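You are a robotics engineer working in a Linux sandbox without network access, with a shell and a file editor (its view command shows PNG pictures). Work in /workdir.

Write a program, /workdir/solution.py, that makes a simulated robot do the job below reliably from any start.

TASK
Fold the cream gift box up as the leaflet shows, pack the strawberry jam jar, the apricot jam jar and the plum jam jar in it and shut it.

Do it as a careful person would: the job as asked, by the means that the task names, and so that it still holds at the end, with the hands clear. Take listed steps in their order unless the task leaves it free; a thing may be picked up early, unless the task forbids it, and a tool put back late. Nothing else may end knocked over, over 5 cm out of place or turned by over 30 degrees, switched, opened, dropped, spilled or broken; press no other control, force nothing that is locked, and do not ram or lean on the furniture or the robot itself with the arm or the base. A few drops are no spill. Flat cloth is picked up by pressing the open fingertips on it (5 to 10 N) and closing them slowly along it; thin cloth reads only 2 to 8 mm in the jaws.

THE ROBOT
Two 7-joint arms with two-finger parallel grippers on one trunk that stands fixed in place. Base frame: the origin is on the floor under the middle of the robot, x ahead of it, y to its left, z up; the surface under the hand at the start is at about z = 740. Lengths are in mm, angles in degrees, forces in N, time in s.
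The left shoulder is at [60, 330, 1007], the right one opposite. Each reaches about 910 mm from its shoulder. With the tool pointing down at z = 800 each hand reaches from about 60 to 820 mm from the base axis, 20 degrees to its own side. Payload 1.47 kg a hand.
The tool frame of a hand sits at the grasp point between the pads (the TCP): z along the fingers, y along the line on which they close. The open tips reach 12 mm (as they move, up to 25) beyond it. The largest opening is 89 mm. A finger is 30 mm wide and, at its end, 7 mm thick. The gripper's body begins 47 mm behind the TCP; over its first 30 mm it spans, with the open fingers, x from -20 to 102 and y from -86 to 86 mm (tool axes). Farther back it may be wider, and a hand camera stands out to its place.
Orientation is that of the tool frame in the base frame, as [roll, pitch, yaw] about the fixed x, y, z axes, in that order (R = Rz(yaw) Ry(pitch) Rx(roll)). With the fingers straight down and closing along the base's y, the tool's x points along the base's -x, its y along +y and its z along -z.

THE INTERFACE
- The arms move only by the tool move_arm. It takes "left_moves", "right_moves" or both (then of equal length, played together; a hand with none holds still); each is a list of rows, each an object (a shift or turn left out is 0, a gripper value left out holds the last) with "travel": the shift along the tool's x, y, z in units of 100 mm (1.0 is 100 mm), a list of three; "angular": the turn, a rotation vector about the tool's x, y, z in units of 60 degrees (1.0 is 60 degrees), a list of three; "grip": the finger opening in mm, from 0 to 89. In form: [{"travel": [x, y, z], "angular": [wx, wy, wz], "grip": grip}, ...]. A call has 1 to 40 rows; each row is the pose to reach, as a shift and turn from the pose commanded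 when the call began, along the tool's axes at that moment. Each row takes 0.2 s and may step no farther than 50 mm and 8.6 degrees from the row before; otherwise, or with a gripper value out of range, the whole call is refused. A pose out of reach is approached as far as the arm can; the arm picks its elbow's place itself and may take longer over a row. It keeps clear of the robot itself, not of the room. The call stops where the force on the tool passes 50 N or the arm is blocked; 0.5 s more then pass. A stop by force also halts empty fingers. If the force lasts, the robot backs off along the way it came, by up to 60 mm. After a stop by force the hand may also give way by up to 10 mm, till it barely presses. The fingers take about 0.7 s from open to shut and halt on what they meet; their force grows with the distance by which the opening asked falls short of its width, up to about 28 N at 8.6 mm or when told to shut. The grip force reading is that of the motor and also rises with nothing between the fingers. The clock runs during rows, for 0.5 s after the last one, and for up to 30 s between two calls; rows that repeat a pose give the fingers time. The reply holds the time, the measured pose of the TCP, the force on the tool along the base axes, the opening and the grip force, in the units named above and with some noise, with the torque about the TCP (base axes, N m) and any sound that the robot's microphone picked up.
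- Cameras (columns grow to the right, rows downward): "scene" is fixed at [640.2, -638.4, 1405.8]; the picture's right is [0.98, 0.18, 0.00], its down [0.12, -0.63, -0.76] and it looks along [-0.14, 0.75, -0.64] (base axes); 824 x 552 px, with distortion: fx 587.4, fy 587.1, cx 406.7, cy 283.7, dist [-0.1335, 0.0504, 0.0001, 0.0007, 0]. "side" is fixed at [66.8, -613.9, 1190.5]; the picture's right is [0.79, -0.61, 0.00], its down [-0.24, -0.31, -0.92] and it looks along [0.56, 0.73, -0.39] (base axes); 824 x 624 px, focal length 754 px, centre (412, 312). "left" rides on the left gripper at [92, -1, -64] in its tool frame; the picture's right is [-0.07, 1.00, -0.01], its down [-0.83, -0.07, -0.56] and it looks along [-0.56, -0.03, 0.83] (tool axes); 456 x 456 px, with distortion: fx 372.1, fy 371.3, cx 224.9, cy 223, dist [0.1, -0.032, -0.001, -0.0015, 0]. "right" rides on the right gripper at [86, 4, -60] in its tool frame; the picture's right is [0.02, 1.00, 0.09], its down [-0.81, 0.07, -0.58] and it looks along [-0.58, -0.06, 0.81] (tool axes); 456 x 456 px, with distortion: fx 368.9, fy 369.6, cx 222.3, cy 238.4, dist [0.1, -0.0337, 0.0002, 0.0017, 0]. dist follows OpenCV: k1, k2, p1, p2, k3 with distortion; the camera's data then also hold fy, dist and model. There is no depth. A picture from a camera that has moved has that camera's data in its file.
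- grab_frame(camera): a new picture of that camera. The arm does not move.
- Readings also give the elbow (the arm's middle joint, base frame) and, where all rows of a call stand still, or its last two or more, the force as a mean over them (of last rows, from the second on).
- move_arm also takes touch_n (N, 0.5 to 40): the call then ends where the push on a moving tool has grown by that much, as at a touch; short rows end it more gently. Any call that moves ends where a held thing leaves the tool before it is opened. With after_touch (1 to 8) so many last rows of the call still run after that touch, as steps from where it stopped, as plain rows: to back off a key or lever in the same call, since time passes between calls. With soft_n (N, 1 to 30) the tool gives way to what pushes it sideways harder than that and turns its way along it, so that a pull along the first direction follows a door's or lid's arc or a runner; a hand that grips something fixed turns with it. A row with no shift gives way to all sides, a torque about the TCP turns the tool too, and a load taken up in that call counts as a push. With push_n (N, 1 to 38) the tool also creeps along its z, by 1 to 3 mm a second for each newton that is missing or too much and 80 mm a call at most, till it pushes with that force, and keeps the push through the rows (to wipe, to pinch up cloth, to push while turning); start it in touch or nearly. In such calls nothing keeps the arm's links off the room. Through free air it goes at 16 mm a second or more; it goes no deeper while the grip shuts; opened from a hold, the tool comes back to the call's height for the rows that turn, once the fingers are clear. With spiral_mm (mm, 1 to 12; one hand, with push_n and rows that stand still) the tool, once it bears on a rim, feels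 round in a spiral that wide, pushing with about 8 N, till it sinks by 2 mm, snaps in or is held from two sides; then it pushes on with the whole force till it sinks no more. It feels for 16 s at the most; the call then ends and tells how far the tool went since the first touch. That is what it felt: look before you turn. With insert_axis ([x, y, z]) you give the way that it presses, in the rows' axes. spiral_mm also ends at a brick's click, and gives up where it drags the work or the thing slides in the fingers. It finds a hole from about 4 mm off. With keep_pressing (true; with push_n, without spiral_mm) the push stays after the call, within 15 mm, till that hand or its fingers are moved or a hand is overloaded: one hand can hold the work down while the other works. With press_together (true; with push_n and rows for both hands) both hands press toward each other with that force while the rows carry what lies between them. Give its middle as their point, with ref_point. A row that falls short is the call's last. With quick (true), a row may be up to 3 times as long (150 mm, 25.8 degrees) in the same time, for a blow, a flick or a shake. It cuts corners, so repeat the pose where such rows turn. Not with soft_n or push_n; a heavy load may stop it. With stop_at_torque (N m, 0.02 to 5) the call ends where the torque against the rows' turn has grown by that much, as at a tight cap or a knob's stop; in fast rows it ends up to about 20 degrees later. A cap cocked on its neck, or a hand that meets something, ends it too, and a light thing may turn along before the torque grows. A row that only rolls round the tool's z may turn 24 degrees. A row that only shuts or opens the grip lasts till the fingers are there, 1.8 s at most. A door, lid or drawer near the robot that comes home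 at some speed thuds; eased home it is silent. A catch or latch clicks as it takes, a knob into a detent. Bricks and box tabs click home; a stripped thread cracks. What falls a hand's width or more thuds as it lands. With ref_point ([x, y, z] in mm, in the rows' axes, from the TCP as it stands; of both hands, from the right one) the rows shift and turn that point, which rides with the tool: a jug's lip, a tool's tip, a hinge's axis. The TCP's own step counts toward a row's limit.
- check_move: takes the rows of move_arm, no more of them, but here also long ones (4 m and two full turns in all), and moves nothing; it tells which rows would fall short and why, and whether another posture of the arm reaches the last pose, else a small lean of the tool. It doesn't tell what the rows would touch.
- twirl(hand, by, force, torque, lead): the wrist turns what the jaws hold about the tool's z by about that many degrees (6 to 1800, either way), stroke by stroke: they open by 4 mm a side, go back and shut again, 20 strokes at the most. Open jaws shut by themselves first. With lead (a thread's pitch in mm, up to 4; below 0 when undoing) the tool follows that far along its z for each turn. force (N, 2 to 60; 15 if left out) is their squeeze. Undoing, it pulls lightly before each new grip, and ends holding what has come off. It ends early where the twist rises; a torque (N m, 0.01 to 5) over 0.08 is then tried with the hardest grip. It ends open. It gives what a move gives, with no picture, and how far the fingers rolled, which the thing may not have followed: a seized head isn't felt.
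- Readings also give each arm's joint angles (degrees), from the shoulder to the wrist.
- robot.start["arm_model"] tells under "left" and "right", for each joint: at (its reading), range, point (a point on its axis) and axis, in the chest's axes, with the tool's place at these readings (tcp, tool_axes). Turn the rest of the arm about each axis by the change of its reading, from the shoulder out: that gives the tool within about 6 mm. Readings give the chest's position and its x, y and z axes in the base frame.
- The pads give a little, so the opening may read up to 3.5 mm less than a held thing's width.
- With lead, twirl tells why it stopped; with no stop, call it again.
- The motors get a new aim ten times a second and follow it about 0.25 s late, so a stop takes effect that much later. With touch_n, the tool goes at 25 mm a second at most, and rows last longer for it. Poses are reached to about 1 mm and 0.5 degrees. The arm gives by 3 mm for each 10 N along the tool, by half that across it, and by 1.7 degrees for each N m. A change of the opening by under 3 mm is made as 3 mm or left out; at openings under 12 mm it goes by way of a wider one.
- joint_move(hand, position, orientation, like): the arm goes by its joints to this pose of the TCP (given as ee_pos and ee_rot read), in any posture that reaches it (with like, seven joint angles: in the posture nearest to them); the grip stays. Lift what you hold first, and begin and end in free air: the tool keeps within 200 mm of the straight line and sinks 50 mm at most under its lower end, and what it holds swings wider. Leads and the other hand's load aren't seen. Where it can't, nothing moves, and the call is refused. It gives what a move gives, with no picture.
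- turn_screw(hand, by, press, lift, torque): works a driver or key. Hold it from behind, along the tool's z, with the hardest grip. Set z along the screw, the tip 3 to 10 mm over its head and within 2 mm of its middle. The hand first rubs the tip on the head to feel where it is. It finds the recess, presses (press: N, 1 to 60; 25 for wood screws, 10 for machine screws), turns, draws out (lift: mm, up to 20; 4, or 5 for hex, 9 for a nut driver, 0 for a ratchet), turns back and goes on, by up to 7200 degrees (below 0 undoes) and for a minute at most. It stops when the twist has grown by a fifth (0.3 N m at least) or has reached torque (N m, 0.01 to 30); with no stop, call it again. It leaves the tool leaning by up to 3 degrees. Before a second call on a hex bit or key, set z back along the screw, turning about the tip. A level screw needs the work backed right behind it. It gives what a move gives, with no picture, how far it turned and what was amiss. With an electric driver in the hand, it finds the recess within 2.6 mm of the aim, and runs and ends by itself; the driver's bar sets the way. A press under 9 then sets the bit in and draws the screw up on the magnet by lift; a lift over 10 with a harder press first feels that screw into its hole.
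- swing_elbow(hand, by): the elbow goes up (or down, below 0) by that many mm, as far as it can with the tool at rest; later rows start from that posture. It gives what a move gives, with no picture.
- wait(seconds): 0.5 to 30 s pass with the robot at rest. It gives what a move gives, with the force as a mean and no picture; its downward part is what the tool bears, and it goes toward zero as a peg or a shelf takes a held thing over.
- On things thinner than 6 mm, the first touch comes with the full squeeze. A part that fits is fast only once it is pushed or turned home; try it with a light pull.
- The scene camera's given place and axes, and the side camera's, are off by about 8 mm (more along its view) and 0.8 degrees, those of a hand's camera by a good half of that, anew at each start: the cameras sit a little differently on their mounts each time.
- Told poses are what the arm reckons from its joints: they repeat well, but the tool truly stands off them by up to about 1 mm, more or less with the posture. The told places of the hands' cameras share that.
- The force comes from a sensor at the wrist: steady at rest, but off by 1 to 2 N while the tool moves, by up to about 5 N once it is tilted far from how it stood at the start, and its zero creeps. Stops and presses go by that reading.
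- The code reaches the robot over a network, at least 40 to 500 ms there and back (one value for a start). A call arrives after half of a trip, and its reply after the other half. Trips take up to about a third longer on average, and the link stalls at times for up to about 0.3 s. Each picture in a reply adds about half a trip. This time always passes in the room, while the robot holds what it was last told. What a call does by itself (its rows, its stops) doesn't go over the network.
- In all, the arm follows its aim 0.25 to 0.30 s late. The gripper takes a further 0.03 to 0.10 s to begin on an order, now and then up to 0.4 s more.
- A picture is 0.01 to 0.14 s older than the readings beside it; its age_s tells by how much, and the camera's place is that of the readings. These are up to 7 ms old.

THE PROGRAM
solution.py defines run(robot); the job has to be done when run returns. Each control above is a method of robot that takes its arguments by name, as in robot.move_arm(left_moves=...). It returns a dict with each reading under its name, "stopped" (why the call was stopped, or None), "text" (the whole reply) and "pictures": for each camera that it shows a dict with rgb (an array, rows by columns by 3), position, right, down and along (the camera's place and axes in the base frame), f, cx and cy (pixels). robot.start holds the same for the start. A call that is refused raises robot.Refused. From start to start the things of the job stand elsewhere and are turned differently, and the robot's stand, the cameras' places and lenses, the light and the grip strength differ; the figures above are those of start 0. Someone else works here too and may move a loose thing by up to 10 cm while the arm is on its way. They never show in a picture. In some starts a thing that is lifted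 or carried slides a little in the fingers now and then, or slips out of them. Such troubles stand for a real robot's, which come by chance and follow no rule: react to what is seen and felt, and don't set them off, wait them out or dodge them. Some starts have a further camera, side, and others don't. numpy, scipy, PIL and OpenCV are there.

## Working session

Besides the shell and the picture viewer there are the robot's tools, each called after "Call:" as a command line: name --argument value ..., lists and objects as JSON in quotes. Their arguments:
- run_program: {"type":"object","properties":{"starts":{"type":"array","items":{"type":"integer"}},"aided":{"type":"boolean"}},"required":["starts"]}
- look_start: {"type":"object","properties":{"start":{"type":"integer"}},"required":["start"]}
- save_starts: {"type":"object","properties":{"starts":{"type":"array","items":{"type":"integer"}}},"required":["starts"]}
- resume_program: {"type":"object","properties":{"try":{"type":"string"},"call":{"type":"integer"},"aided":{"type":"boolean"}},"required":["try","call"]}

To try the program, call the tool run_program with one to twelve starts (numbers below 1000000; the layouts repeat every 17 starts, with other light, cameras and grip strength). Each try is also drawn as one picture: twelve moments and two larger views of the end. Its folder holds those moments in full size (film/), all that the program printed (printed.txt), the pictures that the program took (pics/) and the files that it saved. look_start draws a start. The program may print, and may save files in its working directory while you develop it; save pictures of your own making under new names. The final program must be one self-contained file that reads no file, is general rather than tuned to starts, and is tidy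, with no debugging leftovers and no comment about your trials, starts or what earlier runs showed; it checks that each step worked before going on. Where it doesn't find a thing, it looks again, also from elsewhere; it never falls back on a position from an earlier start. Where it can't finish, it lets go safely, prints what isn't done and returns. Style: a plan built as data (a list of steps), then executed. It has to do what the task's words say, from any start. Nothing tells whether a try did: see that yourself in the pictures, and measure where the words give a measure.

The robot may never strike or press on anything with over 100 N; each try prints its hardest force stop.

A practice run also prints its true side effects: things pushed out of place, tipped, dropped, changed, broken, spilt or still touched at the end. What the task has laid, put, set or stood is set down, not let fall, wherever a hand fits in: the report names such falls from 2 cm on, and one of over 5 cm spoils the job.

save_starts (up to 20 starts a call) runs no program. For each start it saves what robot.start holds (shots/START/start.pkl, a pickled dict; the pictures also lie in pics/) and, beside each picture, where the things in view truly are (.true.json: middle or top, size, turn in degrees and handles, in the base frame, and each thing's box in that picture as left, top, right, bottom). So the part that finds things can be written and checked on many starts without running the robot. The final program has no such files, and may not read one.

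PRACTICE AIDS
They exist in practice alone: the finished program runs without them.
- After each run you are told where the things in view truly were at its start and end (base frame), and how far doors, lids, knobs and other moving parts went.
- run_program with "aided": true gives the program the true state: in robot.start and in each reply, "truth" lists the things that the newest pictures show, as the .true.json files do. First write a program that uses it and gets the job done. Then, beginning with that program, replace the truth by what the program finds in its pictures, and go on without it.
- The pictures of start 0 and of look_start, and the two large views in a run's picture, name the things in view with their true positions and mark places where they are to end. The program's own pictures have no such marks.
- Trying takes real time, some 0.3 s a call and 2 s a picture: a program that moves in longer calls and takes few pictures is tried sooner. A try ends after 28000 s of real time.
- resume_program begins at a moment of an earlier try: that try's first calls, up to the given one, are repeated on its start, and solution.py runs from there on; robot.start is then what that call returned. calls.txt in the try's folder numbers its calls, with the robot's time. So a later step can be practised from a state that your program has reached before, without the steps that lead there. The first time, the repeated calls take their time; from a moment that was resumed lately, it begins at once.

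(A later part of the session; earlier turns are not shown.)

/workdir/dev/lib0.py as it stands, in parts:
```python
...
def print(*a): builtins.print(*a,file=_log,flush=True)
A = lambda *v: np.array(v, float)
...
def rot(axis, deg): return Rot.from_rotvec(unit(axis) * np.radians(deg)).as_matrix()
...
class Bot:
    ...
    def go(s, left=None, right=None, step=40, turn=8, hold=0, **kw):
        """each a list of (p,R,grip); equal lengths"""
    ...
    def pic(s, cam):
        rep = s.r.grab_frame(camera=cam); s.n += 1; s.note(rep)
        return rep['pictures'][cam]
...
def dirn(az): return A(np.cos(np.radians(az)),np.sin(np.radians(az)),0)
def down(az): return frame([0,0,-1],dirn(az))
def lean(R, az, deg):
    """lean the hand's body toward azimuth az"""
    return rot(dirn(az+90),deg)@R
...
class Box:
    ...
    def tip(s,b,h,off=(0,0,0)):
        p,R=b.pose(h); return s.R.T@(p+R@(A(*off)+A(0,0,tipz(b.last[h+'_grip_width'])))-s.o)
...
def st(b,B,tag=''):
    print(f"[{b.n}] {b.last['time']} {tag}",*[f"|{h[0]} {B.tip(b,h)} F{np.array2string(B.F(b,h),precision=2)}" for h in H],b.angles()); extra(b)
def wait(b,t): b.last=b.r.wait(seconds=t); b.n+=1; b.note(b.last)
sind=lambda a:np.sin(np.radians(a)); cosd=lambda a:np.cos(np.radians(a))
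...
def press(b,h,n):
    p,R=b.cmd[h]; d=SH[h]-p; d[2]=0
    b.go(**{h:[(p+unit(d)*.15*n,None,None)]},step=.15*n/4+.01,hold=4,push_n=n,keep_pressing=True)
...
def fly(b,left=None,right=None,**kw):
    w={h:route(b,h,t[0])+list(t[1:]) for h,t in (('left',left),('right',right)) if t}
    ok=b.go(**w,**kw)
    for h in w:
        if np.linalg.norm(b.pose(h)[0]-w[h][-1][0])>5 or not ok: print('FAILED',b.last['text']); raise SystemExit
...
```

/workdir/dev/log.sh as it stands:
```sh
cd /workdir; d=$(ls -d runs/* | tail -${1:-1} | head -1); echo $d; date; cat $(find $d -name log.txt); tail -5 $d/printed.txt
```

```bash
/workdir/dev/log.sh
```

```text
runs/012_start0
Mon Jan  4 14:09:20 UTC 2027
[2] 24.2  |l [-74.7   1.1   3.4] F[-2.8  -2.51 18.2 ] |r [  70.1 -133.9    1. ] F[-0.2  -0.11  0.1 ]  @449,-71,742/-92/0
  STOP stopped in row 9 (right hand): the force on the tool changed by as muc
[3] 26.8  |l [-74.7   1.2   3.4] F[-2.61 -2.31 18.3 ] |r [  70.6 -128.7    1. ] F[ 0.01 -0.2   0.1 ]  @449,-71,742/-92/0
[4] 28.4 0 |l [-74.7   1.3   3.4] F[-2.5  -2.15 17.96] |r [  70.7 -127.8    0.7] F[ 1.18 -4.1   1.38]  @450,-71,742/-92/0
[5] 30.0 5 |l [-74.6   1.4   3.4] F[-2.3  -2.08 17.89] |r [  69.  -125.8    6.3] F[ 0.55 -1.5  -0.24] fw=1 @450,-72,742/-92/0
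[7] 39.6  |l [-74.6   1.4   3.4] F[-2.23 -1.89 17.8 ] |r [ 69.6 -75.1   7. ] F[ 0.22 -0.49 -0.1 ] fw=1 @450,-72,742/-92/0
  STOP stopped in row 10 (right hand): the force on the tool changed by as mu
[8] 42.5  |l [-74.5   1.4   3.4] F[-2.03 -1.88 17.6 ] |r [ 69.8 -69.6   6.1] F[ 0.35 -3.69  2.  ]  @450,-72,742/-92/0
[9] 44.1 0 |l [-74.4   1.6   3.4] F[-1.13 -1.02 16.93] |r [ 69.7 -67.2   7.7] F[-0.89 -3.12 -0.26]  @451,-72,742/-92/0
[10] 45.8 5 |l [-74.4   1.6   3.4] F[-0.84 -0.67 16.7 ] |r [ 69.9 -66.8  11.7] F[ 0.15 -3.2  -1.18] fw=5 @451,-72,742/-92/0
[11] 47.4 10 |l [-74.4   1.6   3.3] F[-1.33 -1.18 17.99] |r [ 69.2 -65.1  17.8] F[ 0.17 -0.36  0.02]  @451,-72,742/-92/0
```

```bash
cd /workdir; cat > dev/e2.py <<'EOF'
def prof(a,L,rho=40,pre=3):
    """leading corner (out, up) from hinge foot"""
    if a<=90:
        return L*cosd(a)+1.5*sind(a)-pre*np.interp(a,[0,20,70],[1,1,0]), min(.5+L*sind(a)*np.interp(a,[0,30,60],[1,1,.8]), rho+1.5)
    return rho*cosd(a)+1.5*sind(a), 1.5+rho*sind(a)-1.5*cosd(a)
def run(robot):
    b = Bot(robot); B=Box((448.7,-71,740),-92.3)
    for name,Y,X,L,tops in (('right front ear',-78,140,50,(90,120,150,170)),('right inner wall',0,212,57,(90,130))):
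        RR,g,off=down(180),0,(15,0,0)
        W=lambda x,z:B.W((x,Y,z),RR,g,off)
        fly(b,right=[W(X+20,70),W(X+8,4)])
        b.go(right=[W(X+5,1.3)],hold=1); st(b,B)
        b.go(right=[W(X-8,1.3)],step=1,touch_n=2); st(b,B)
        y0=B.tip(b,'right',off)[0]
        b.pic('side')
        def F(a):
            o,u=prof(a,L); return W(y0-L+o,u+.8)
        b.go(right=[F(0)],step=2,hold=2); st(b,B,0)
        last=0
        for a in (5,10,20,30,45,60,75):
            b.go(right=[F(k) for k in range(last+5,a+1,5)],step=10,hold=3); st(b,B,a); last=a
        for top in tops:
            b.go(right=[F(k) for k in range(90,top+1,10)],step=15,hold=3); st(b,B,top)
            if top==120: wait(b,5); st(b,B)
            b.go(right=[F(k) for k in range(top,89,-10)]+[W(X,55)],step=15,hold=3); st(b,B,'rel')
            if top==150: wait(b,10); st(b,B)
    b.pic('side')
EOF
cat dev/lib0.py dev/e2.py > solution.py
```

```text
(no output)
```

Call:
resume_program --try "runs/011_start0" --call 4 --aided true

```text
start 0: the program ran to its end; ended at 113 s after 39 calls; force stops 0; side effects: jam box is still touched; picture: runs/013_start0/film.png
truly, at the start (base frame, mm): cream gift box middle [449.0, -71.0, 742.0], turned -92.0 degrees; strawberry jam jar middle [682.0, 112.0, 760.0], turned -90.0 degrees; cream gift box inside top [453.0, -71.0, 743.0], turned -92.0 degrees; apricot jam jar middle [536.0, 233.0, 760.0], turned -123.0 degrees; plum jam jar middle [613.0, 230.0, 760.0], turned 74.0 degrees; cream gift box right outer wall middle [444.0, -194.0, 742.0], turned to -0.0 degrees (shut 90.0, open 0.0); cream gift box right wall top middle [443.0, -226.0, 742.0], turned to 0.0 degrees (shut 90.0, open 0.0); cream gift box right front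 ear middle [360.0, -183.0, 742.0], turned to -0.0 degrees (shut 90.0, open 0.0); cream gift box right back ear middle [528.0, -189.0, 742.0], turned to 0.0 degrees (shut 90.0, open 0.0); cream gift box front wall middle [364.0, -68.0, 742.0], turned to 0.0 degrees (shut 90.0, open 0.0); cream gift box back wall middle [534.0, -75.0, 742.0], turned to -0.0 degrees (shut 90.0, open 0.0); cream gift box right inner wall middle [441.0, -258.0, 742.0], turned to 0.0 degrees (shut 90.0, open 0.0); cream gift box right lid wing middle [615.0, -181.0, 742.0], turned to 0.0 degrees (shut 90.0, open 0.0); cream gift box lid middle [618.0, -78.0, 742.0], turned to -0.0 degrees (shut 90.0, open 0.0); cream gift box left outer wall middle [454.0, 51.0, 742.0], turned to -0.0 degrees (shut 90.0, open 0.0); cream gift box left front ear middle [369.0, 47.0, 742.0], turned to -0.0 degrees (shut 90.0, open 0.0)
truly, at the end (base frame, mm): cream gift box middle [449.0, -72.0, 742.0], turned -92.0 degrees; strawberry jam jar middle [682.0, 112.0, 760.0], turned -90.0 degrees; cream gift box inside top [453.0, -72.0, 743.0], turned -92.0 degrees; apricot jam jar middle [536.0, 233.0, 760.0], turned -123.0 degrees; plum jam jar middle [613.0, 230.0, 760.0], turned 74.0 degrees; cream gift box left outer wall middle [454.0, 51.0, 742.0], turned to 0.0 degrees (shut 90.0, open 0.0); cream gift box left wall top middle [456.0, 83.0, 742.0], turned to -0.0 degrees (shut 90.0, open 0.0); cream gift box right inner wall middle [442.0, -258.0, 742.0], turned to 0.1 degrees (shut 90.0, open 0.0); cream gift box left back ear middle [538.0, 39.0, 742.0], turned to 0.0 degrees (shut 90.0, open 0.0); cream gift box left front ear middle [370.0, 47.0, 742.0], turned to 0.0 degrees (shut 90.0, open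 0.0); cream gift box right wall top middle [443.0, -226.0, 742.0], turned to -0.1 degrees (shut 90.0, open 0.0); cream gift box left inner wall middle [457.0, 115.0, 742.0], turned to -0.0 degrees (shut 90.0, open 0.0); cream gift box back wall middle [535.0, -75.0, 742.0], turned to 0.0 degrees (shut 90.0, open 0.0); cream gift box front wall middle [364.0, -68.0, 742.0], turned to 0.0 degrees (shut 90.0, open 0.0); mixer handle middle [375.0, -390.0, 756.0], turned 42.0 degrees; cream gift box right outer wall middle [444.0, -194.0, 742.0], turned to 0.1 degrees (shut 90.0, open 0.0)
truly, parts that move: cream gift box right outer wall turns from 90 (shut) to 0 (open) degrees: -0 at the start, -0 to 3.1 on the way, 0.1 at the end; cream gift box right wall top turns from 90 (shut) to 0 (open) degrees: 0 at the start, -0.1 to 6.6 on the way, -0.1 at the end; cream gift box right front ear turns from 90 (shut) to 0 (open) degrees: -0 at the start, -0 to 18 on the way, 4.1 at the end; cream gift box right back ear turns from 90 (shut) to 0 (open) degrees: 0 at the start, 0 to 0 on the way, -0 at the end; cream gift box front wall turns from 90 (shut) to 0 (open) degrees: 0 at the start, 0 to 0 on the way, 0 at the end; cream gift box back wall turns from 90 (shut) to 0 (open) degrees: -0 at the start, -0 to -0 on the way, 0 at the end; cream gift box right inner wall turns from 90 (shut) to 0 (open) degrees: 0 at the start, 0 to 6.3 on the way, 0.1 at the end; cream gift box right lid wing turns from 90 (shut) to 0 (open) degrees: 0 at the start, 0 to 0 on the way, 0 at the end
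```

```bash
/workdir/dev/log.sh
```

```text
runs/013_start0
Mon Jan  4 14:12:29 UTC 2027
[2] 22.0  |l [-74.8   1.1   3.4] F[-2.9  -2.52 18.3 ] |r [160.2 -77.8   0.9] F[ 0.11 -0.2   0.2 ]  @449,-71,742/-92/0
  STOP stopped in row 5 (right hand): the force on the tool changed by as muc
[3] 23.8  |l [-74.7   1.1   3.4] F[-2.8  -2.51 18.4 ] |r [157.7 -78.    1.3] F[ 0.4   0.12 -0.1 ]  @449,-71,742/-92/0
[5] 25.9 0 |l [-74.8   1.1   3.4] F[-3.09 -2.52 18.34] |r [157.5 -78.4   1.3] F[7.35 0.   1.67]  @449,-71,742/-92/0
[6] 27.7 5 |l [-74.8   1.1   3.4] F[-3.22 -2.42 18.34] |r [157.2 -78.9   4.5] F[ 6.71 -0.22  0.31] rfe=4 @449,-71,742/-93/0
[7] 29.4 10 |l [-74.8   1.1   3.4] F[-3.17 -2.34 18.28] |r [156.5 -78.9   9.1] F[ 4.61 -1.38  0.13] rfe=9 @449,-71,742/-93/0
[8] 31.2 20 |l [-74.8   1.2   3.4] F[-3.17 -2.33 18.3 ] |r [154.7 -78.8  17.5] F[ 4.58 -1.65  0.41] rfe=18 @449,-71,742/-93/0
[9] 33.1 30 |l [-74.8   1.2   3.4] F[-3.09 -2.31 18.32] |r [149.3 -78.2  25.8] F[ 0.15 -0.13  0.08] rfe=4 @449,-71,742/-93/0
[10] 35.1 45 |l [-74.8   1.2   3.4] F[-3.06 -2.27 18.26] |r [142.6 -78.1  32.7] F[ 0.21 -0.15  0.07] rfe=4 @449,-71,742/-92/0
[11] 37.2 60 |l [-74.8   1.2   3.4] F[-3.   -2.26 18.26] |r [133.8 -78.1  35.8] F[ 0.19 -0.19  0.19] rfe=4 @449,-71,742/-92/0
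[12] 39.2 75 |l [-74.8   1.2   3.4] F[-2.96 -2.22 18.22] |r [122.8 -77.9  39.7] F[ 0.22 -0.12  0.  ] rfe=4 @449,-71,742/-92/0
[13] 40.9 90 |l [-74.8   1.2   3.4] F[-2.97 -2.25 18.21] |r [109.6 -78.   41.6] F[ 0.1 -0.2  0.1] rfe=4 @449,-71,742/-92/0
[14] 43.3 rel |l [-74.7   1.2   3.4] F[-2.89 -2.25 18.12] |r [155.2 -78.2  54.6] F[ 0.3  -0.25  0.15] rfe=4 @449,-71,742/-92/0
[15] 46.2 120 |l [-74.7   1.2   3.4] F[-2.83 -2.24 18.13] |r [ 88.8 -78.2  37.2] F[ 0.1  -0.24  0.03] rfe=4 @449,-71,742/-92/0
[16] 52.0  |l [-74.7   1.2   3.4] F[-2.78 -2.24 18.08] |r [ 88.9 -78.2  37.2] F[ 0.2  -0.24  0.07] rfe=4 @449,-71,742/-92/0
[17] 55.1 rel |l [-74.6   1.2   3.4] F[-2.7  -2.22 18.04] |r [154.7 -78.4  54.5] F[ 0.26 -0.22  0.08] rfe=4 @449,-71,742/-92/0
[18] 58.5 150 |l [-74.6   1.2   3.4] F[-2.59 -2.24 18.01] |r [ 73.9 -78.2  23.3] F[ 0.05 -0.18  0.12] rfe=4 @449,-71,742/-92/0
[19] 62.2 rel |l [-74.6   1.2   3.4] F[-2.6  -2.24 18.  ] |r [154.6 -78.1  55.2] F[ 0.21 -0.26  0.16] rfe=4 @449,-72,742/-92/0
[20] 73.0  |l [-74.5   1.3   3.4] F[-2.51 -2.23 17.92] |r [154.6 -78.1  55.2] F[ 0.08 -0.18  0.09] rfe=4 @449,-72,742/-92/0
[21] 76.8 170 |l [-74.5   1.3   3.4] F[-2.38 -2.2  17.83] |r [ 69.2 -78.4  10.1] F[ 0.04 -0.07  0.2 ] rfe=4 @449,-72,742/-92/0
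[22] 80.9 rel |l [-74.5   1.3   3.4] F[-2.36 -2.16 17.77] |r [154.9 -78.4  55.1] F[ 0.3  -0.09  0.2 ] rfe=4 @449,-72,742/-92/0
[24] 84.6  |l [-74.4   1.3   3.3] F[-2.12 -1.99 17.7 ] |r [231.8  -0.2   1.1] F[ 0.31 -0.29  0.1 ]  @449,-72,742/-92/0
  STOP stopped in row 5 (right hand): the force on the tool changed by as muc
[25] 86.5  |l [-74.4   1.3   3.4] F[-2.31 -2.19 17.8 ] |r [229.8   0.3   1.2] F[0.6  0.12 0.1 ]  @449,-72,742/-92/0
[27] 88.6 0 |l [-74.4   1.3   3.3] F[-2.36 -2.14 17.82] |r [229.8   0.2   1.2] F[6.44 0.34 0.3 ]  @449,-72,742/-92/0
[28] 90.3 5 |l [-74.5   1.3   3.3] F[-2.39 -2.15 17.85] |r [229.7  -0.2   6. ] F[6.17 1.19 0.37] riw=1 row=1 rwt=1 @449,-72,742/-92/0
[29] 92.0 10 |l [-74.5   1.3   3.3] F[-2.46 -2.13 17.78] |r [229.1  -0.3  11.2] F[5.74 0.   0.48] riw=2 row=2 rwt=3 @449,-72,742/-92/0
[30] 93.8 20 |l [-74.5   1.3   3.3] F[-2.5  -2.12 17.8 ] |r [227.   -0.5  21. ] F[6.48 0.15 1.01] riw=6 row=3 rwt=7 @449,-72,742/-92/0
[31] 95.7 30 |l [-74.5   1.3   3.3] F[-2.43 -2.1  17.76] |r [220.8  -0.7  29.9] F[ 0.25 -0.08  0.15]  @449,-72,742/-92/0
[32] 97.7 45 |l [-74.5   1.3   3.3] F[-2.38 -2.13 17.75] |r [212.9  -0.1  37.7] F[ 0.24 -0.19  0.07]  @449,-72,742/-92/0
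[33] 99.8 60 |l [-74.5   1.3   3.3] F[-2.33 -2.13 17.75] |r [201.6   0.1  40.9] F[ 0.2  -0.32  0.29] rfe=4 @449,-72,742/-92/0
[34] 101.8 75 |l [-74.5   1.3   3.3] F[-2.25 -2.11 17.67] |r [189.3  -0.5  42.4] F[ 0.33 -0.14  0.25] rfe=4 @449,-72,742/-92/0
[35] 103.5 90 |l [-74.4   1.3   3.3] F[-2.33 -2.09 17.67] |r [174.8  -0.6  42.7] F[ 0.2  -0.25  0.18] rfe=4 @449,-72,742/-92/0
[36] 105.9 rel |l [-74.4   1.3   3.3] F[-2.25 -2.06 17.62] |r [227.2  -0.4  54.5] F[ 0.33 -0.23  0.19]  @449,-72,742/-92/0
[37] 109.0 130 |l [-74.4   1.3   3.3] F[-2.16 -2.02 17.52] |r [148.3  -0.6  33.7] F[ 0.12 -0.21  0.24] rfe=4 @449,-72,742/-92/0
[38] 112.2 rel |l [-74.4   1.3   3.3] F[-2.16 -2.   17.52] |r [226.9   0.   55.3] F[ 0.29 -0.29  0.21]  @449,-72,742/-92/0
```

```bash
cd /workdir; head -16 runs/013_start0/calls.txt; cat > dev/e2.py <<'EOF'
def prof(a,L,rho=40,pre=3):
    """leading corner (out, up) from hinge foot"""
    if a<=90:
        return L*cosd(a)+1.5*sind(a)-pre*np.interp(a,[0,20,70],[1,1,0]), min(.5+max(0,L*sind(a)-4)*np.interp(a,[0,30,60],[1,1,.9]), rho+1.5)
    return rho*cosd(a)+1.5*sind(a), 1.5+rho*sind(a)-1.5*cosd(a)
def run(robot):
    b = Bot(robot); B=Box((448.7,-71,740),-92.3)
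    for name,Y,X,L,tops in (('right front ear',-78,140,50,(90,110,130,160)),):
        RR,g,off=down(180),0,(16,0,0)
        W=lambda x,z:B.W((x,Y,z),RR,g,off)
        b.go(right=[W(X+20,30),W(X+8,4),W(X+4,1.3)],hold=1); st(b,B)
        y0=141.5
        def F(a):
            o,u=prof(a,L); return W(y0-L+o,u+.5)
        b.go(right=[F(k) for k in range(0,50,5)],step=4,hold=2); st(b,B,45)
        b.go(right=[W(X+5,35)],step=10,hold=2); st(b,B,'rel')
        b.go(right=[W(X+5,12)]+[F(k) for k in range(40,71,10)],step=10,hold=2); st(b,B,70)
        for top in tops:
            b.go(right=[F(k) for k in range(70,top+1,10)],step=15,hold=3); st(b,B,top)
            if top==110: wait(b,8); st(b,B)
            b.go(right=[F(k) for k in range(top,59,-20)]+[W(X+5,35)],step=15,hold=3); st(b,B,'rel')
            if top==130: wait(b,8); st(b,B)
    b.pic('side')
    # side wall with the inner face
    RR,g,off=lean(down(90),0,6),89,(0,44.5,0)
    W=lambda x,z:B.W((x,0,z),RR,g,off)
    b.go(right=[B.W((160,-78,90),down(180),0)])
    fly(b,right=[W(220,60),W(218,4),W(217,1.2)],hold=1); st(b,B)
    b.go(right=[W(205,1.2)],step=1,touch_n=2); st(b,B)
    x0=B.tip(b,'right',off)[0]; print(B.tip(b,'right',off))
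    P=[(4,0),(4.6,10),(7,21),(15,42),(25,53),(38,60),(52,62)]
    b.go(right=[W(x0-P[0][0],1.2)],hold=1); st(b,B)
    b.go(right=[W(x0-o,1.2+u) for o,u in P[1:4]],step=8,hold=1); st(b,B)
    for o,u in P[4:]:
        b.go(right=[W(x0-o,1.2+u)],step=8,hold=1); st(b,B)
EOF
cat dev/lib0.py dev/e2.py > solution.py
```

```text
1 8.8 s move_arm
2 10.0 s move_arm
3 12.2 s move_arm
4 14.7 s move_arm
5 20.8 s move_arm
6 22.0 s move_arm
7 23.8 s move_arm
8 24.1 s grab_frame
9 25.9 s move_arm
10 27.7 s move_arm
11 29.4 s move_arm
12 31.2 s move_arm
13 33.1 s move_arm
14 35.1 s move_arm
15 37.2 s move_arm
16 39.2 s move_arm
```

Call:
resume_program --try "runs/013_start0" --call 13 --aided true

```text
start 0: the program ran to its end; ended at 101 s after 23 calls; force stops 0; side effects: jam box is still touched; picture: runs/014_start0/film.png
truly, at the start (base frame, mm): cream gift box middle [449.0, -71.0, 742.0], turned -92.0 degrees; strawberry jam jar middle [682.0, 112.0, 760.0], turned -90.0 degrees; cream gift box inside top [453.0, -71.0, 743.0], turned -92.0 degrees; apricot jam jar middle [536.0, 233.0, 760.0], turned -123.0 degrees; plum jam jar middle [613.0, 230.0, 760.0], turned 74.0 degrees; cream gift box right outer wall middle [444.0, -194.0, 742.0], turned to -0.0 degrees (shut 90.0, open 0.0); cream gift box right wall top middle [443.0, -226.0, 742.0], turned to 0.0 degrees (shut 90.0, open 0.0); cream gift box right front ear middle [360.0, -183.0, 742.0], turned to -0.0 degrees (shut 90.0, open 0.0); cream gift box right back ear middle [528.0, -189.0, 742.0], turned to 0.0 degrees (shut 90.0, open 0.0); cream gift box front wall middle [364.0, -68.0, 742.0], turned to 0.0 degrees (shut 90.0, open 0.0); cream gift box back wall middle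 [534.0, -75.0, 742.0], turned to -0.0 degrees (shut 90.0, open 0.0); cream gift box right inner wall middle [441.0, -258.0, 742.0], turned to 0.0 degrees (shut 90.0, open 0.0); cream gift box right lid wing middle [615.0, -181.0, 742.0], turned to 0.0 degrees (shut 90.0, open 0.0); cream gift box lid middle [618.0, -78.0, 742.0], turned to -0.0 degrees (shut 90.0, open 0.0); cream gift box left outer wall middle [454.0, 51.0, 742.0], turned to -0.0 degrees (shut 90.0, open 0.0); cream gift box left front ear middle [369.0, 47.0, 742.0], turned to -0.0 degrees (shut 90.0, open 0.0)
truly, at the end (base frame, mm): cream gift box middle [449.0, -72.0, 742.0], turned -92.0 degrees; strawberry jam jar middle [682.0, 112.0, 760.0], turned -90.0 degrees; cream gift box inside top [453.0, -72.0, 743.0], turned -92.0 degrees; apricot jam jar middle [536.0, 233.0, 760.0], turned -123.0 degrees; plum jam jar middle [613.0, 230.0, 760.0], turned 74.0 degrees; cream gift box left outer wall middle [454.0, 51.0, 742.0], turned to 0.0 degrees (shut 90.0, open 0.0); cream gift box right outer wall middle [444.0, -194.0, 742.0], turned to 0.0 degrees (shut 90.0, open 0.0); cream gift box left wall top middle [456.0, 83.0, 742.0], turned to -0.0 degrees (shut 90.0, open 0.0); cream gift box right wall top middle [443.0, -226.0, 742.0], turned to -0.0 degrees (shut 90.0, open 0.0); cream gift box left back ear middle [538.0, 40.0, 742.0], turned to 0.0 degrees (shut 90.0, open 0.0); cream gift box left front ear middle [370.0, 46.0, 742.0], turned to 0.0 degrees (shut 90.0, open 0.0); cream gift box right inner wall middle [442.0, -258.0, 742.0], turned to 0.0 degrees (shut 90.0, open 0.0); cream gift box right front ear middle [360.0, -182.0, 749.0], turned to 17.9 degrees (shut 90.0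, open 0.0); cream gift box left inner wall middle [457.0, 115.0, 742.0], turned to -0.0 degrees (shut 90.0, open 0.0); cream gift box back wall middle [535.0, -75.0, 742.0], turned to 0.0 degrees (shut 90.0, open 0.0); cream gift box front wall middle [364.0, -68.0, 742.0], turned to 0.0 degrees (shut 90.0, open 0.0)
truly, parts that move: cream gift box right outer wall turns from 90 (shut) to 0 (open) degrees: -0 at the start, -0 to -0 on the way, 0 at the end; cream gift box right wall top turns from 90 (shut) to 0 (open) degrees: 0 at the start, 0 to 0 on the way, -0 at the end; cream gift box right front ear turns from 90 (shut) to 0 (open) degrees: -0 at the start, -0 to 43.4 on the way, 17.9 at the end; cream gift box right back ear turns from 90 (shut) to 0 (open) degrees: 0 at the start, 0 to 0 on the way, -0 at the end; cream gift box front wall turns from 90 (shut) to 0 (open) degrees: 0 at the start, 0 to 0 on the way, 0 at the end; cream gift box back wall turns from 90 (shut) to 0 (open) degrees: -0 at the start, -0 to -0 on the way, 0 at the end; cream gift box right inner wall turns from 90 (shut) to 0 (open) degrees: 0 at the start, 0 to 0 on the way, 0 at the end; cream gift box right lid wing turns from 90 (shut) to 0 (open) degrees: 0 at the start, 0 to 0 on the way, 0 at the end
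```

```bash
/workdir/dev/log.sh
```

```text
runs/014_start0
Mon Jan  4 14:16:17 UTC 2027
[1] 34.8  |l [-74.8   1.2   3.4] F[-3.21 -2.23 18.3 ] |r [160.5 -77.7   1.4] F[ 0.32 -0.39  0.1 ] rfe=4 @449,-71,742/-92/0
[2] 39.2 45 |l [-74.8   1.2   3.4] F[-3.21 -2.21 18.29] |r [143.7 -77.6  31.7] F[ 5.06 -0.48  2.88] rfe=43 @449,-71,742/-93/0
[3] 40.8 rel |l [-74.8   1.2   3.4] F[-3.13 -2.23 18.31] |r [160.9 -78.4  35.8] F[ 0.17 -0.24  0.  ] rfe=18 @449,-71,742/-93/0
[4] 43.9 70 |l [-74.8   1.2   3.4] F[-3.05 -2.23 18.22] |r [126.4 -78.2  40.1] F[ 0.04 -0.17  0.06] rfe=18 @449,-71,742/-93/0
[5] 45.9 90 |l [-74.8   1.2   3.4] F[-3.   -2.24 18.22] |r [109.2 -78.3  42. ] F[ 0.19 -0.17 -0.02] rfe=18 @449,-71,742/-93/0
[6] 48.6 rel |l [-74.8   1.2   3.4] F[-2.97 -2.24 18.19] |r [160.9 -78.   35.6] F[ 0.28 -0.17  0.07] rfe=18 @449,-71,742/-93/0
[7] 51.5 110 |l [-74.7   1.2   3.4] F[-2.86 -2.26 18.15] |r [ 95.5 -78.4  40. ] F[ 0.09 -0.22  0.02] rfe=18 @449,-71,742/-93/0
[8] 60.2  |l [-74.7   1.2   3.4] F[-2.8  -2.23 18.09] |r [ 95.5 -78.4  40. ] F[ 0.16 -0.23  0.08] rfe=18 @449,-71,742/-92/0
[9] 63.1 rel |l [-74.6   1.3   3.4] F[-2.74 -2.22 18.03] |r [160.9 -77.7  35.5] F[ 0.19 -0.21  0.02] rfe=18 @449,-71,742/-92/0
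[10] 66.3 130 |l [-74.6   1.3   3.4] F[-2.61 -2.25 18.02] |r [ 83.6 -78.5  33.9] F[ 0.   -0.07  0.13] rfe=18 @449,-71,742/-92/0
[11] 69.4 rel |l [-74.6   1.3   3.4] F[-2.63 -2.22 17.96] |r [160.8 -78.5  35.5] F[ 0.21 -0.14  0.19] rfe=18 @449,-72,742/-92/0
[12] 78.2  |l [-74.5   1.3   3.4] F[-2.57 -2.19 17.92] |r [160.8 -78.5  35.4] F[ 0.1  -0.15  0.19] rfe=18 @449,-72,742/-92/0
[13] 82.0 160 |l [-74.5   1.3   3.4] F[-2.41 -2.15 17.83] |r [ 71.  -78.5  17.2] F[ 0.13 -0.16  0.09] rfe=18 @449,-72,742/-92/0
[14] 85.5 rel |l [-74.5   1.3   3.3] F[-2.39 -2.12 17.84] |r [161.4 -77.5  35.3] F[ 0.3  -0.15  0.28] rfe=18 @449,-72,742/-92/0
[17] 91.2  |l [-74.4   1.3   3.3] F[-2.22 -2.09 17.7 ] |r [173.2   0.1   6.5] F[0.19 0.21 0.5 ] rfe=18 @449,-72,742/-92/0
  STOP stopped in row 5 (right hand): the force on the tool changed by as muc
[18] 93.0  |l [-74.4   1.3   3.3] F[-2.12 -1.99 17.7 ] |r [169.8   0.4   7. ] F[-0.18 -0.51  2.1 ] rfe=18 @449,-72,742/-92/0
[214.1   0.7   2.6]
[19] 94.3  |l [-74.4   1.3   3.3] F[-2.22 -1.99 17.6 ] |r [168.4   1.2   7.6] F[ 4.62 -0.31  5.8 ] rfe=18 @449,-72,742/-92/0
[20] 96.8  |l [-74.4   1.3   3.3] F[-2.12 -2.09 17.6 ] |r [155.7  -0.2  46.9] F[ 0.1 -0.1  0. ] rfe=18 @449,-72,742/-92/0
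[21] 98.2  |l [-74.4   1.3   3.3] F[-2.22 -2.09 17.5 ] |r [145.3  -0.3  57.7] F[0.2  0.01 0.1 ] rfe=18 @449,-72,742/-92/0
[22] 99.7  |l [-74.4   1.3   3.3] F[-2.12 -1.99 17.6 ] |r [132.9  -0.7  65.2] F[0.3  0.01 0.3 ] rfe=18 @449,-72,742/-92/0
[23] 101.2  |l [-74.4   1.3   3.3] F[-2.12 -2.09 17.7 ] |r [118.4   0.1  66.7] F[ 0.12 -0.4   0.  ] rfe=18 @449,-72,742/-92/0
```

```bash
cd /workdir; cat > dev/e2.py <<'EOF'
def prof(a,L,rho=38,pre=3):
    """leading corner (out, up) from hinge foot"""
    if a<=90:
        return L*cosd(a)+1.5*sind(a)-pre*np.interp(a,[0,20,50],[1,1,0]), min(.5+max(0,L*sind(a)-4)*np.interp(a,[0,30,60],[1,1,.9]), rho+1.5)
    return rho*cosd(a)+1.5*sind(a), 1.5+rho*sind(a)-1.5*cosd(a)
def run(robot):
    b = Bot(robot); B=Box((448.7,-71,740),-92.3)
    for name,Y,X,L,tops in (('right front ear',-78,140,50,(70,90,110,130,160)),):
        RR,g,off=down(180),0,(16,0,0)
        W=lambda x,z:B.W((x,Y,z),RR,g,off)
        b.go(right=[W(X+20,30),W(X+8,4),W(X+4,1.3)],hold=1); st(b,B)
        y0=141.5
        def F(a):
            o,u=prof(a,L); return W(y0-L+o,u+.5)
        b.go(right=[F(k) for k in range(0,45,5)],step=5); lo=40
        for top in tops:
            b.go(right=[F(k) for k in range(lo,top+1,10)],step=15,hold=3); st(b,B,top)
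            if b.T[name]['now']<40: return
            if top==110: wait(b,8); st(b,B)
            lo=top//20*10-10
            b.go(right=[F(k) for k in range(top-10,lo-1,-10)],step=15,hold=2); st(b,B,f'rel {lo}')
            if top==130: wait(b,8); st(b,B)
    Y=0
    b.go(right=[B.W((180,-78,40),down(180),0),W(220,30),W(218,3)])
    b.go(right=[W(218,-5)],step=1,touch_n=2); st(b,B)
    z0=B.tip(b,'right',off)[2]-.2
    b.go(right=[W(217,z0),W(205,z0)],step=1,touch_n=3); st(b,B)
    x0=B.tip(b,'right',off)[0]; print(B.tip(b,'right',off))
    P=[(4,0),(4.6,10),(7,21),(15,42),(25,53),(38,60),(52,62)]
    b.go(right=[W(x0-P[0][0],z0)],hold=1); st(b,B)
    b.go(right=[W(x0-o,u) for o,u in P[1:4]],step=8,hold=1); st(b,B)
    for o,u in P[4:]:
        b.go(right=[W(x0-o,u)],step=8,hold=1); st(b,B)
EOF
cat dev/lib0.py dev/e2.py > solution.py
```

```text
(no output)
```

Call:
resume_program --try "runs/013_start0" --call 13 --aided true

```text
start 0: the program ran to its end; ended at 98 s after 22 calls; force stops 0; side effects: jam box is still touched; picture: runs/015_start0/film.png
truly, at the start (base frame, mm): cream gift box middle [449.0, -71.0, 742.0], turned -92.0 degrees; strawberry jam jar middle [682.0, 112.0, 760.0], turned -90.0 degrees; cream gift box inside top [453.0, -71.0, 743.0], turned -92.0 degrees; apricot jam jar middle [536.0, 233.0, 760.0], turned -123.0 degrees; plum jam jar middle [613.0, 230.0, 760.0], turned 74.0 degrees; cream gift box right outer wall middle [444.0, -194.0, 742.0], turned to -0.0 degrees (shut 90.0, open 0.0); cream gift box right wall top middle [443.0, -226.0, 742.0], turned to 0.0 degrees (shut 90.0, open 0.0); cream gift box right front ear middle [360.0, -183.0, 742.0], turned to -0.0 degrees (shut 90.0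, open 0.0); cream gift box right back ear middle [528.0, -189.0, 742.0], turned to 0.0 degrees (shut 90.0, open 0.0); cream gift box front wall middle [364.0, -68.0, 742.0], turned to 0.0 degrees (shut 90.0, open 0.0); cream gift box back wall middle [534.0, -75.0, 742.0], turned to -0.0 degrees (shut 90.0, open 0.0); cream gift box right inner wall middle [441.0, -258.0, 742.0], turned to 0.0 degrees (shut 90.0, open 0.0); cream gift box right lid wing middle [615.0, -181.0, 742.0], turned to 0.0 degrees (shut 90.0, open 0.0); cream gift box lid middle [618.0, -78.0, 742.0], turned to -0.0 degrees (shut 90.0, open 0.0); cream gift box left outer wall middle [454.0, 51.0, 742.0], turned to -0.0 degrees (shut 90.0, open 0.0); cream gift box left front ear middle [369.0, 47.0, 742.0], turned to -0.0 degrees (shut 90.0, open 0.0)
truly, at the end (base frame, mm): cream gift box middle [449.0, -72.0, 742.0], turned -92.0 degrees; strawberry jam jar middle [682.0, 112.0, 760.0], turned -90.0 degrees; cream gift box inside top [453.0, -72.0, 743.0], turned -92.0 degrees; apricot jam jar middle [536.0, 233.0, 760.0], turned -123.0 degrees; plum jam jar middle [613.0, 230.0, 760.0], turned 74.0 degrees; cream gift box left outer wall middle [454.0, 51.0, 742.0], turned to 0.0 degrees (shut 90.0, open 0.0); cream gift box right inner wall middle [441.0, -257.0, 749.0], turned to 1.8 degrees (shut 90.0, open 0.0); cream gift box left wall top middle [456.0, 83.0, 742.0], turned to -0.0 degrees (shut 90.0, open 0.0); cream gift box right wall top middle [443.0, -226.0, 742.0], turned to 10.9 degrees (shut 90.0, open 0.0); cream gift box left back ear middle [538.0, 40.0, 742.0], turned to 0.0 degrees (shut 90.0, open 0.0); cream gift box left front ear middle [370.0, 47.0, 742.0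], turned to 0.0 degrees (shut 90.0, open 0.0); cream gift box right outer wall middle [444.0, -194.0, 742.0], turned to -0.0 degrees (shut 90.0, open 0.0); cream gift box left inner wall middle [457.0, 115.0, 742.0], turned to -0.0 degrees (shut 90.0, open 0.0); cream gift box back wall middle [535.0, -75.0, 742.0], turned to 0.0 degrees (shut 90.0, open 0.0); cream gift box front wall middle [364.0, -68.0, 742.0], turned to 0.0 degrees (shut 90.0, open 0.0); cream gift box right front ear middle [361.0, -161.0, 766.0], turned to 83.7 degrees (shut 90.0, open 0.0)
truly, parts that move: cream gift box right outer wall turns from 90 (shut) to 0 (open) degrees: -0 at the start, -0 to 8.2 on the way, -0 at the end; cream gift box right wall top turns from 90 (shut) to 0 (open) degrees: 0 at the start, 0 to 28 on the way, 10.9 at the end; cream gift box right front ear turns from 90 (shut) to 0 (open) degrees: -0 at the start, -0 to 157.8 on the way, 83.7 at the end; cream gift box right back ear turns from 90 (shut) to 0 (open) degrees: 0 at the start, 0 to 0 on the way, 0 at the end; cream gift box front wall turns from 90 (shut) to 0 (open) degrees: 0 at the start, 0 to 0 on the way, 0 at the end; cream gift box back wall turns from 90 (shut) to 0 (open) degrees: -0 at the start, -0 to -0 on the way, 0 at the end; cream gift box right inner wall turns from 90 (shut) to 0 (open) degrees: 0 at the start, 0 to 17 on the way, 1.8 at the end; cream gift box right lid wing turns from 90 (shut) to 0 (open) degrees: 0 at the start, 0 to 0 on the way, 0 at the end
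```

```bash
/workdir/dev/log.sh
```

```text
runs/015_start0
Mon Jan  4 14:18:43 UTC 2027
[1] 34.8  |l [-74.8   1.2   3.4] F[-3.21 -2.23 18.3 ] |r [160.5 -77.7   1.4] F[ 0.32 -0.39  0.1 ] rfe=4 @449,-71,742/-92/0
[3] 39.9 70 |l [-74.8   1.2   3.4] F[-3.18 -2.22 18.33] |r [126.1 -78.1  39.9] F[ 0.87 -0.48  0.04] rfe=68 @449,-71,742/-93/0
[4] 42.1 rel 20 |l [-74.8   1.2   3.4] F[-3.07 -2.26 18.27] |r [152.2 -78.1  14.4] F[ 0.06 -0.01  0.07] rfe=33 @449,-71,742/-93/0
[5] 45.2 90 |l [-74.8   1.2   3.4] F[-3.   -2.24 18.24] |r [109.1 -78.6  39.9] F[ 0.8  -0.28  0.05] rfe=87 @449,-71,742/-93/0
[6] 47.6 rel 30 |l [-74.8   1.2   3.4] F[-2.96 -2.24 18.2 ] |r [149.7 -77.7  22.4] F[ 0.21 -0.2   0.07] rfe=44 @449,-71,742/-93/0
[7] 50.9 110 |l [-74.7   1.2   3.4] F[-2.87 -2.25 18.14] |r [ 96.5 -78.   38.7] F[ 0.91 -0.46  0.09] rfe=105 @449,-71,742/-93/0
[8] 59.6  |l [-74.7   1.2   3.4] F[-2.84 -2.24 18.11] |r [ 96.6 -77.9  38.7] F[ 0.98 -0.19  0.13] rfe=105 @449,-71,742/-93/0
[9] 62.3 rel 40 |l [-74.7   1.2   3.4] F[-2.76 -2.22 18.04] |r [145.8 -78.3  29.1] F[ 0.2  -0.12  0.12] rfe=61 @449,-71,742/-93/0
[10] 65.8 130 |l [-74.6   1.3   3.4] F[-2.7  -2.26 18.03] |r [ 84.6 -77.8  32. ] F[ 0.86 -0.28  0.36] rfe=126 @449,-71,742/-93/0
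[11] 68.6 rel 50 |l [-74.6   1.3   3.4] F[-2.71 -2.24 18.05] |r [140.4 -78.8  32.8] F[ 0.07 -0.17  0.05] rfe=68 @449,-71,742/-92/0
[12] 77.4  |l [-74.6   1.3   3.4] F[-2.61 -2.2  17.95] |r [140.4 -78.7  32.9] F[ 0.03 -0.17  0.15] rfe=68 @449,-72,742/-92/0
[13] 81.2 160 |l [-74.5   1.3   3.3] F[-2.48 -2.19 17.88] |r [ 73.  -78.3  16.5] F[ 0.55 -0.03  0.79] rfe=158 @449,-72,742/-92/0
[14] 84.3 rel 70 |l [-74.5   1.3   3.3] F[-2.49 -2.15 17.85] |r [126.6 -78.2  39.8] F[ 0.2  -0.01  0.14] rfe=84 @449,-72,742/-92/0
  STOP stopped in row 6 (right hand): the force on the tool changed by as muc
[16] 88.4  |l [-74.5   1.3   3.3] F[-2.32 -2.09 17.9 ] |r [234.6   0.3   0.3] F[0.2  0.01 0.2 ]  @449,-72,742/-92/0
  STOP stopped in row 4 (right hand): the force on the tool changed by as muc
[17] 89.9  |l [-74.5   1.3   3.3] F[-2.32 -2.09 17.8 ] |r [233.2  -0.3   0.3] F[ 0.3  -0.09  0.1 ]  @449,-72,742/-92/0
[217.2  -0.5   0.4]
[18] 91.2  |l [-74.5   1.3   3.3] F[-2.32 -1.99 17.8 ] |r [230.1   0.5   0.3] F[ 1.53 -0.64  2.6 ]  @449,-72,742/-92/0
[19] 93.6  |l [-74.5   1.3   3.3] F[-2.42 -2.1  18.1 ] |r [220.4   0.1  41.6] F[ 5.01 -0.2   1.3 ] riw=12 row=8 rwt=13 @449,-72,742/-92/0
[20] 95.1  |l [-74.5   1.3   3.3] F[-2.42 -2.   17.7 ] |r [209.    0.1  52.8] F[ 4.33 -0.73  1.8 ] riw=17 row=5 rwt=28 @449,-72,742/-92/0
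[21] 96.5  |l [-74.5   1.3   3.3] F[-2.42 -2.   17.7 ] |r [195.1   0.5  59.4] F[ 0.3  -0.09 -0.1 ] riw=2 rwt=11 @449,-72,742/-92/0
[22] 98.0  |l [-74.5   1.3   3.3] F[-2.42 -2.   17.7 ] |r [180.8   0.5  61.8] F[ 0.3  -0.09  0.1 ] rfe=84 riw=2 rwt=11 @449,-72,742/-92/0
```

```bash
cd /workdir; cat > dev/prim.py <<'EOF'
class Fail(Exception): pass
HAND={1:'right',-1:'left'}
MX=np.diag([-1.,1,1]); MY=np.diag([1.,-1,1])
class Side:
    """right-hand recipes, mirrored for the left hand"""
    def __init__(s,b,B,sg): s.b,s.B,s.sg,s.h=b,B,sg,HAND[sg]
    def W(s,p,R,g=0,off=(0,0,0)):
        if s.sg<0: p=MX@A(*p); R=MX@R@MY; off=MY@A(*off)
        return s.B.W(p,R,g,off)
    def tip(s,off=(0,0,0)):
        return s.B.tip(s.b,s.h,A(*off)*[1,s.sg,1])*[s.sg,1,1]
    def F(s): return s.B.F(s.b,s.h)*[s.sg,1,1]
    def go(s,w,tag=None,**kw):
        ok=s.b.go(**{s.h:[s.W(*x) for x in w]},**kw)
        if tag is not None: st(s.b,s.B,tag)
        if not ok and 'touch_n' not in kw: raise Fail(s.b.last['text'])
        if any('out of reach' in k for k in s.b.last): raise Fail(s.b.last['text'])
        return ok
    def fly(s,*x): fly(s.b,**{s.h:[s.W(*x)]},step=70,turn=20,quick=True)
    def rel(s,d,g=None,**kw):
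        p,R=s.b.cmd[s.h]; s.b.go(**{s.h:[(p+s.B.R@(A(*d)*[s.sg,1,1]),None,g)]},**kw)
    def hold(s,x,y,g=70,n=18,R=None,hi=60):
        R=down(0) if R is None else R
        if hi: s.fly((x,y,hi),R,g)
        s.go([((x,y,7),R,g)])
        s.go([((x,y,-3),R,g)],step=1.5,touch_n=2.5)
        press(s.b,s.h,n); st(s.b,s.B,'hold')
    def kink(s,edge,az,path,R,N=7,hi=40):
        """edge: xy of the edge, az: outward; path (in, up) of the edge"""
        o=dirn(az); e=A(*edge,0); P=lambda i,u:(e+o*(16-i)+A(0,0,u),R)
        if hi: s.fly(*P(-7,hi))
        s.go([P(-7,3.5)])
        s.go([P(-7,-4)],step=1.2,touch_n=2); z0=s.tip()[2]-.2; f0=s.F()
        pre=N/2.2
        for k in range(3):
            s.go([P(pre,z0)],step=3,hold=1,tag='pre'); f=(s.F()-f0)@o
            if abs(f-N)<1.8: break
            pre+=(N-f)/2.2
        i0=pre-N/2.2
        s.go([P(i0+i,z0+u) for i,u in path(N/2.2)],step=7,hold=1,tag='kinked')
        i,u=path(N/2.2)[-1]
        s.go([P(-12,u)],step=12,tag='free')
def arc(L,top):
    return lambda pre:[(L+4-(L+4-pre)*cosd(a)+2.5*sind(a),(L+4-pre)*sind(a)+2.5*(cosd(a)-1)) for a in np.linspace(0,top,8)[1:]]
def sidepath(pre): return [(pre+.6,10),(pre+3,21),(pre+6.5,32),(pre+11.5,42),(pre+21,52)]
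def truebox(b):
    t=b.T['cream gift box']; return Box((*t['centre'][:2],t['foot_top_z'][0]),t['yaw'])
def about(p,R,c,axis,a):
    Q=rot(axis,a); return A(*c)+Q@(A(*p)-A(*c)),Q@R
def raise_by_ear(S,top=70):
    e=60
    R=rot([0,1,0],90-e)@lean(down(90),90,30)   # tool y points outward
    d=A(cosd(e),0,sind(e)); n=A(sind(e),0,-cosd(e))
    p=A(90,78,1.5)+d*22
    g=44; off=(0,g/2,0)
    S.fly((150,78,45),R,g,off)
    S.go([((143,78,12),R,g,off),((130,78,13),R,g,off),(p+n*2,R,g,off)],step=12,tag='ear up')
    S.go([(p+n*2,R,gg,(0,gg/2,0)) for gg in (34,24,14,6)]+[(p,R,0)],hold=3,tag='pinch'); print(S.b.last[S.h+'_grip_width'],S.b.last[S.h+'_grasp_force'])
    for lo,hi in ((0,20),(20,top)):
        S.go([about(p,R,(0,56.5,1.5),[1,0,0],a) for a in range(lo+5,hi+1,5)],hold=1,tag='raise')
    p1,R1=about(p,R,(0,56.5,1.5),[1,0,0],35)
    S.go([about(p,R,(0,56.5,1.5),[1,0,0],a) for a in range(top-7,34,-7)]+[(p1,R1,30)]*3+[(p1-R1[:,2]*50,R1,30)],tag='let go')
def overfold_back(S,top=168):
    R=lean(down(180),0,50)
    P=lambda a,x,r:((x,56.5+r*cosd(a),1.5+r*sind(a)),R)
    S.fly(*P(10,175,125))
    S.go([P(7,170,125),P(7,115,125)],step=20,tag='under')
    S.go([P(a,105,125) for a in range(15,66,10)],tag=65)
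    S.go([P(a,np.interp(a,[65,125],[105,75]),np.interp(a,[65,125],[125,110])) for a in range(75,126,10)],tag=125)
    S.go([P(a,65,100) for a in (135,145,155,top-8)],hold=2,tag='top')
    S.b.pic('side')
    S.go([P(a,65,100) for a in range(150,89,-15)]+[P(75,75,100),P(60,90,100),P(60,170,100)],tag='rel',hold=3)
EOF
cat > dev/e3.py <<'EOF'
def run(robot):
    b = Bot(robot); B=Box((449,-71.3,740),-92.3); R=Side(b,B,1); L=Side(b,B,-1)
    L.fly((150,0,200),down(0),50)
    L.hold(65,-15,50)
    R.kink((140,80),0,arc(50,45),down(0))
    R.kink((212,0),0,sidepath,down(0))
    b.pic('side')
    R.rel((0,0,40))
    raise_by_ear(R)
    b.pic('side')
    L.rel((0,0,20)); L.hold(195,0,70,hi=20)
    overfold_back(R)
    b.pic('side')
EOF
cat dev/lib0.py dev/prim.py dev/e3.py > solution.py
```

```text
(no output)
```

Call:
run_program --starts '[0]' --aided true

```text
start 0: the program ran to its end; ended at 76 s after 39 calls; force stops 0; side effects: jam box left inner is still touched; picture: runs/016_start0/film.png
truly, at the start (base frame, mm): cream gift box middle [449.0, -71.0, 742.0], turned -92.0 degrees; strawberry jam jar middle [682.0, 112.0, 760.0], turned -90.0 degrees; cream gift box inside top [453.0, -71.0, 743.0], turned -92.0 degrees; apricot jam jar middle [536.0, 233.0, 760.0], turned -123.0 degrees; plum jam jar middle [613.0, 230.0, 760.0], turned 74.0 degrees; cream gift box right outer wall middle [444.0, -194.0, 742.0], turned to -0.0 degrees (shut 90.0, open 0.0); cream gift box right wall top middle [443.0, -226.0, 742.0], turned to 0.0 degrees (shut 90.0, open 0.0); cream gift box right front ear middle [360.0, -183.0, 742.0], turned to -0.0 degrees (shut 90.0, open 0.0); cream gift box right back ear middle [528.0, -189.0, 742.0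], turned to 0.0 degrees (shut 90.0, open 0.0); cream gift box front wall middle [364.0, -68.0, 742.0], turned to 0.0 degrees (shut 90.0, open 0.0); cream gift box back wall middle [534.0, -75.0, 742.0], turned to -0.0 degrees (shut 90.0, open 0.0); cream gift box right inner wall middle [441.0, -258.0, 742.0], turned to 0.0 degrees (shut 90.0, open 0.0); cream gift box right lid wing middle [615.0, -181.0, 742.0], turned to 0.0 degrees (shut 90.0, open 0.0); cream gift box lid middle [618.0, -78.0, 742.0], turned to -0.0 degrees (shut 90.0, open 0.0); cream gift box left outer wall middle [454.0, 51.0, 742.0], turned to -0.0 degrees (shut 90.0, open 0.0); cream gift box left front ear middle [369.0, 47.0, 742.0], turned to -0.0 degrees (shut 90.0, open 0.0)
truly, at the end (base frame, mm): cream gift box middle [445.0, -72.0, 742.0], turned -93.0 degrees; strawberry jam jar middle [682.0, 112.0, 760.0], turned -90.0 degrees; cream gift box inside top [449.0, -72.0, 743.0], turned -93.0 degrees; apricot jam jar middle [536.0, 233.0, 760.0], turned -123.0 degrees; plum jam jar middle [613.0, 230.0, 760.0], turned 74.0 degrees; cream gift box left inner wall middle [456.0, 115.0, 742.0], turned to 0.2 degrees (shut 90.0, open 0.0); cream gift box left wall top middle [454.0, 83.0, 742.0], turned to 0.0 degrees (shut 90.0, open 0.0); cream gift box left outer wall middle [452.0, 51.0, 742.0], turned to -0.3 degrees (shut 90.0, open 0.0); cream gift box right lid wing middle [579.0, -180.0, 820.0], turned to 33.1 degrees (shut 90.0, open 0.0); cream gift box left back ear middle [530.0, 38.0, 758.0], turned to -1.1 degrees (shut 90.0, open 0.0); cream gift box right back ear middle [508.0, -186.0, 770.0], turned to 35.4 degrees (shut 90.0, open 0.0); cream gift box left front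 ear middle [367.0, 48.0, 742.0], turned to 1.3 degrees (shut 90.0, open 0.0); cream gift box right inner wall middle [434.0, -257.0, 750.0], turned to 1.2 degrees (shut 90.0, open 0.0); cream gift box right wall top middle [436.0, -226.0, 743.0], turned to 11.9 degrees (shut 90.0, open 0.0); cream gift box right outer wall middle [437.0, -194.0, 742.0], turned to 0.5 degrees (shut 90.0, open 0.0); cream gift box left lid wing middle [598.0, 23.0, 810.0], turned to -1.3 degrees (shut 90.0, open 0.0)
truly, parts that move: cream gift box right outer wall turns from 90 (shut) to 0 (open) degrees: -0 at the start, -0 to 2.1 on the way, 0.5 at the end; cream gift box right wall top turns from 90 (shut) to 0 (open) degrees: 0 at the start, 0 to 35.7 on the way, 11.9 at the end; cream gift box right front ear turns from 90 (shut) to 0 (open) degrees: -0 at the start, -0 to -0 on the way, 0 at the end; cream gift box right back ear turns from 90 (shut) to 0 (open) degrees: 0 at the start, 0 to 60.2 on the way, 35.4 at the end; cream gift box front wall turns from 90 (shut) to 0 (open) degrees: 0 at the start, 0 to 0 on the way, -0 at the end; cream gift box back wall turns from 90 (shut) to 0 (open) degrees: -0 at the start, -0 to 69.4 on the way, 29.1 at the end; cream gift box right inner wall turns from 90 (shut) to 0 (open) degrees: 0 at the start, 0 to 16.4 on the way, 1.2 at the end; cream gift box right lid wing turns from 90 (shut) to 0 (open) degrees: 0 at the start, 0 to 44.7 on the way, 33.1 at the end
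```

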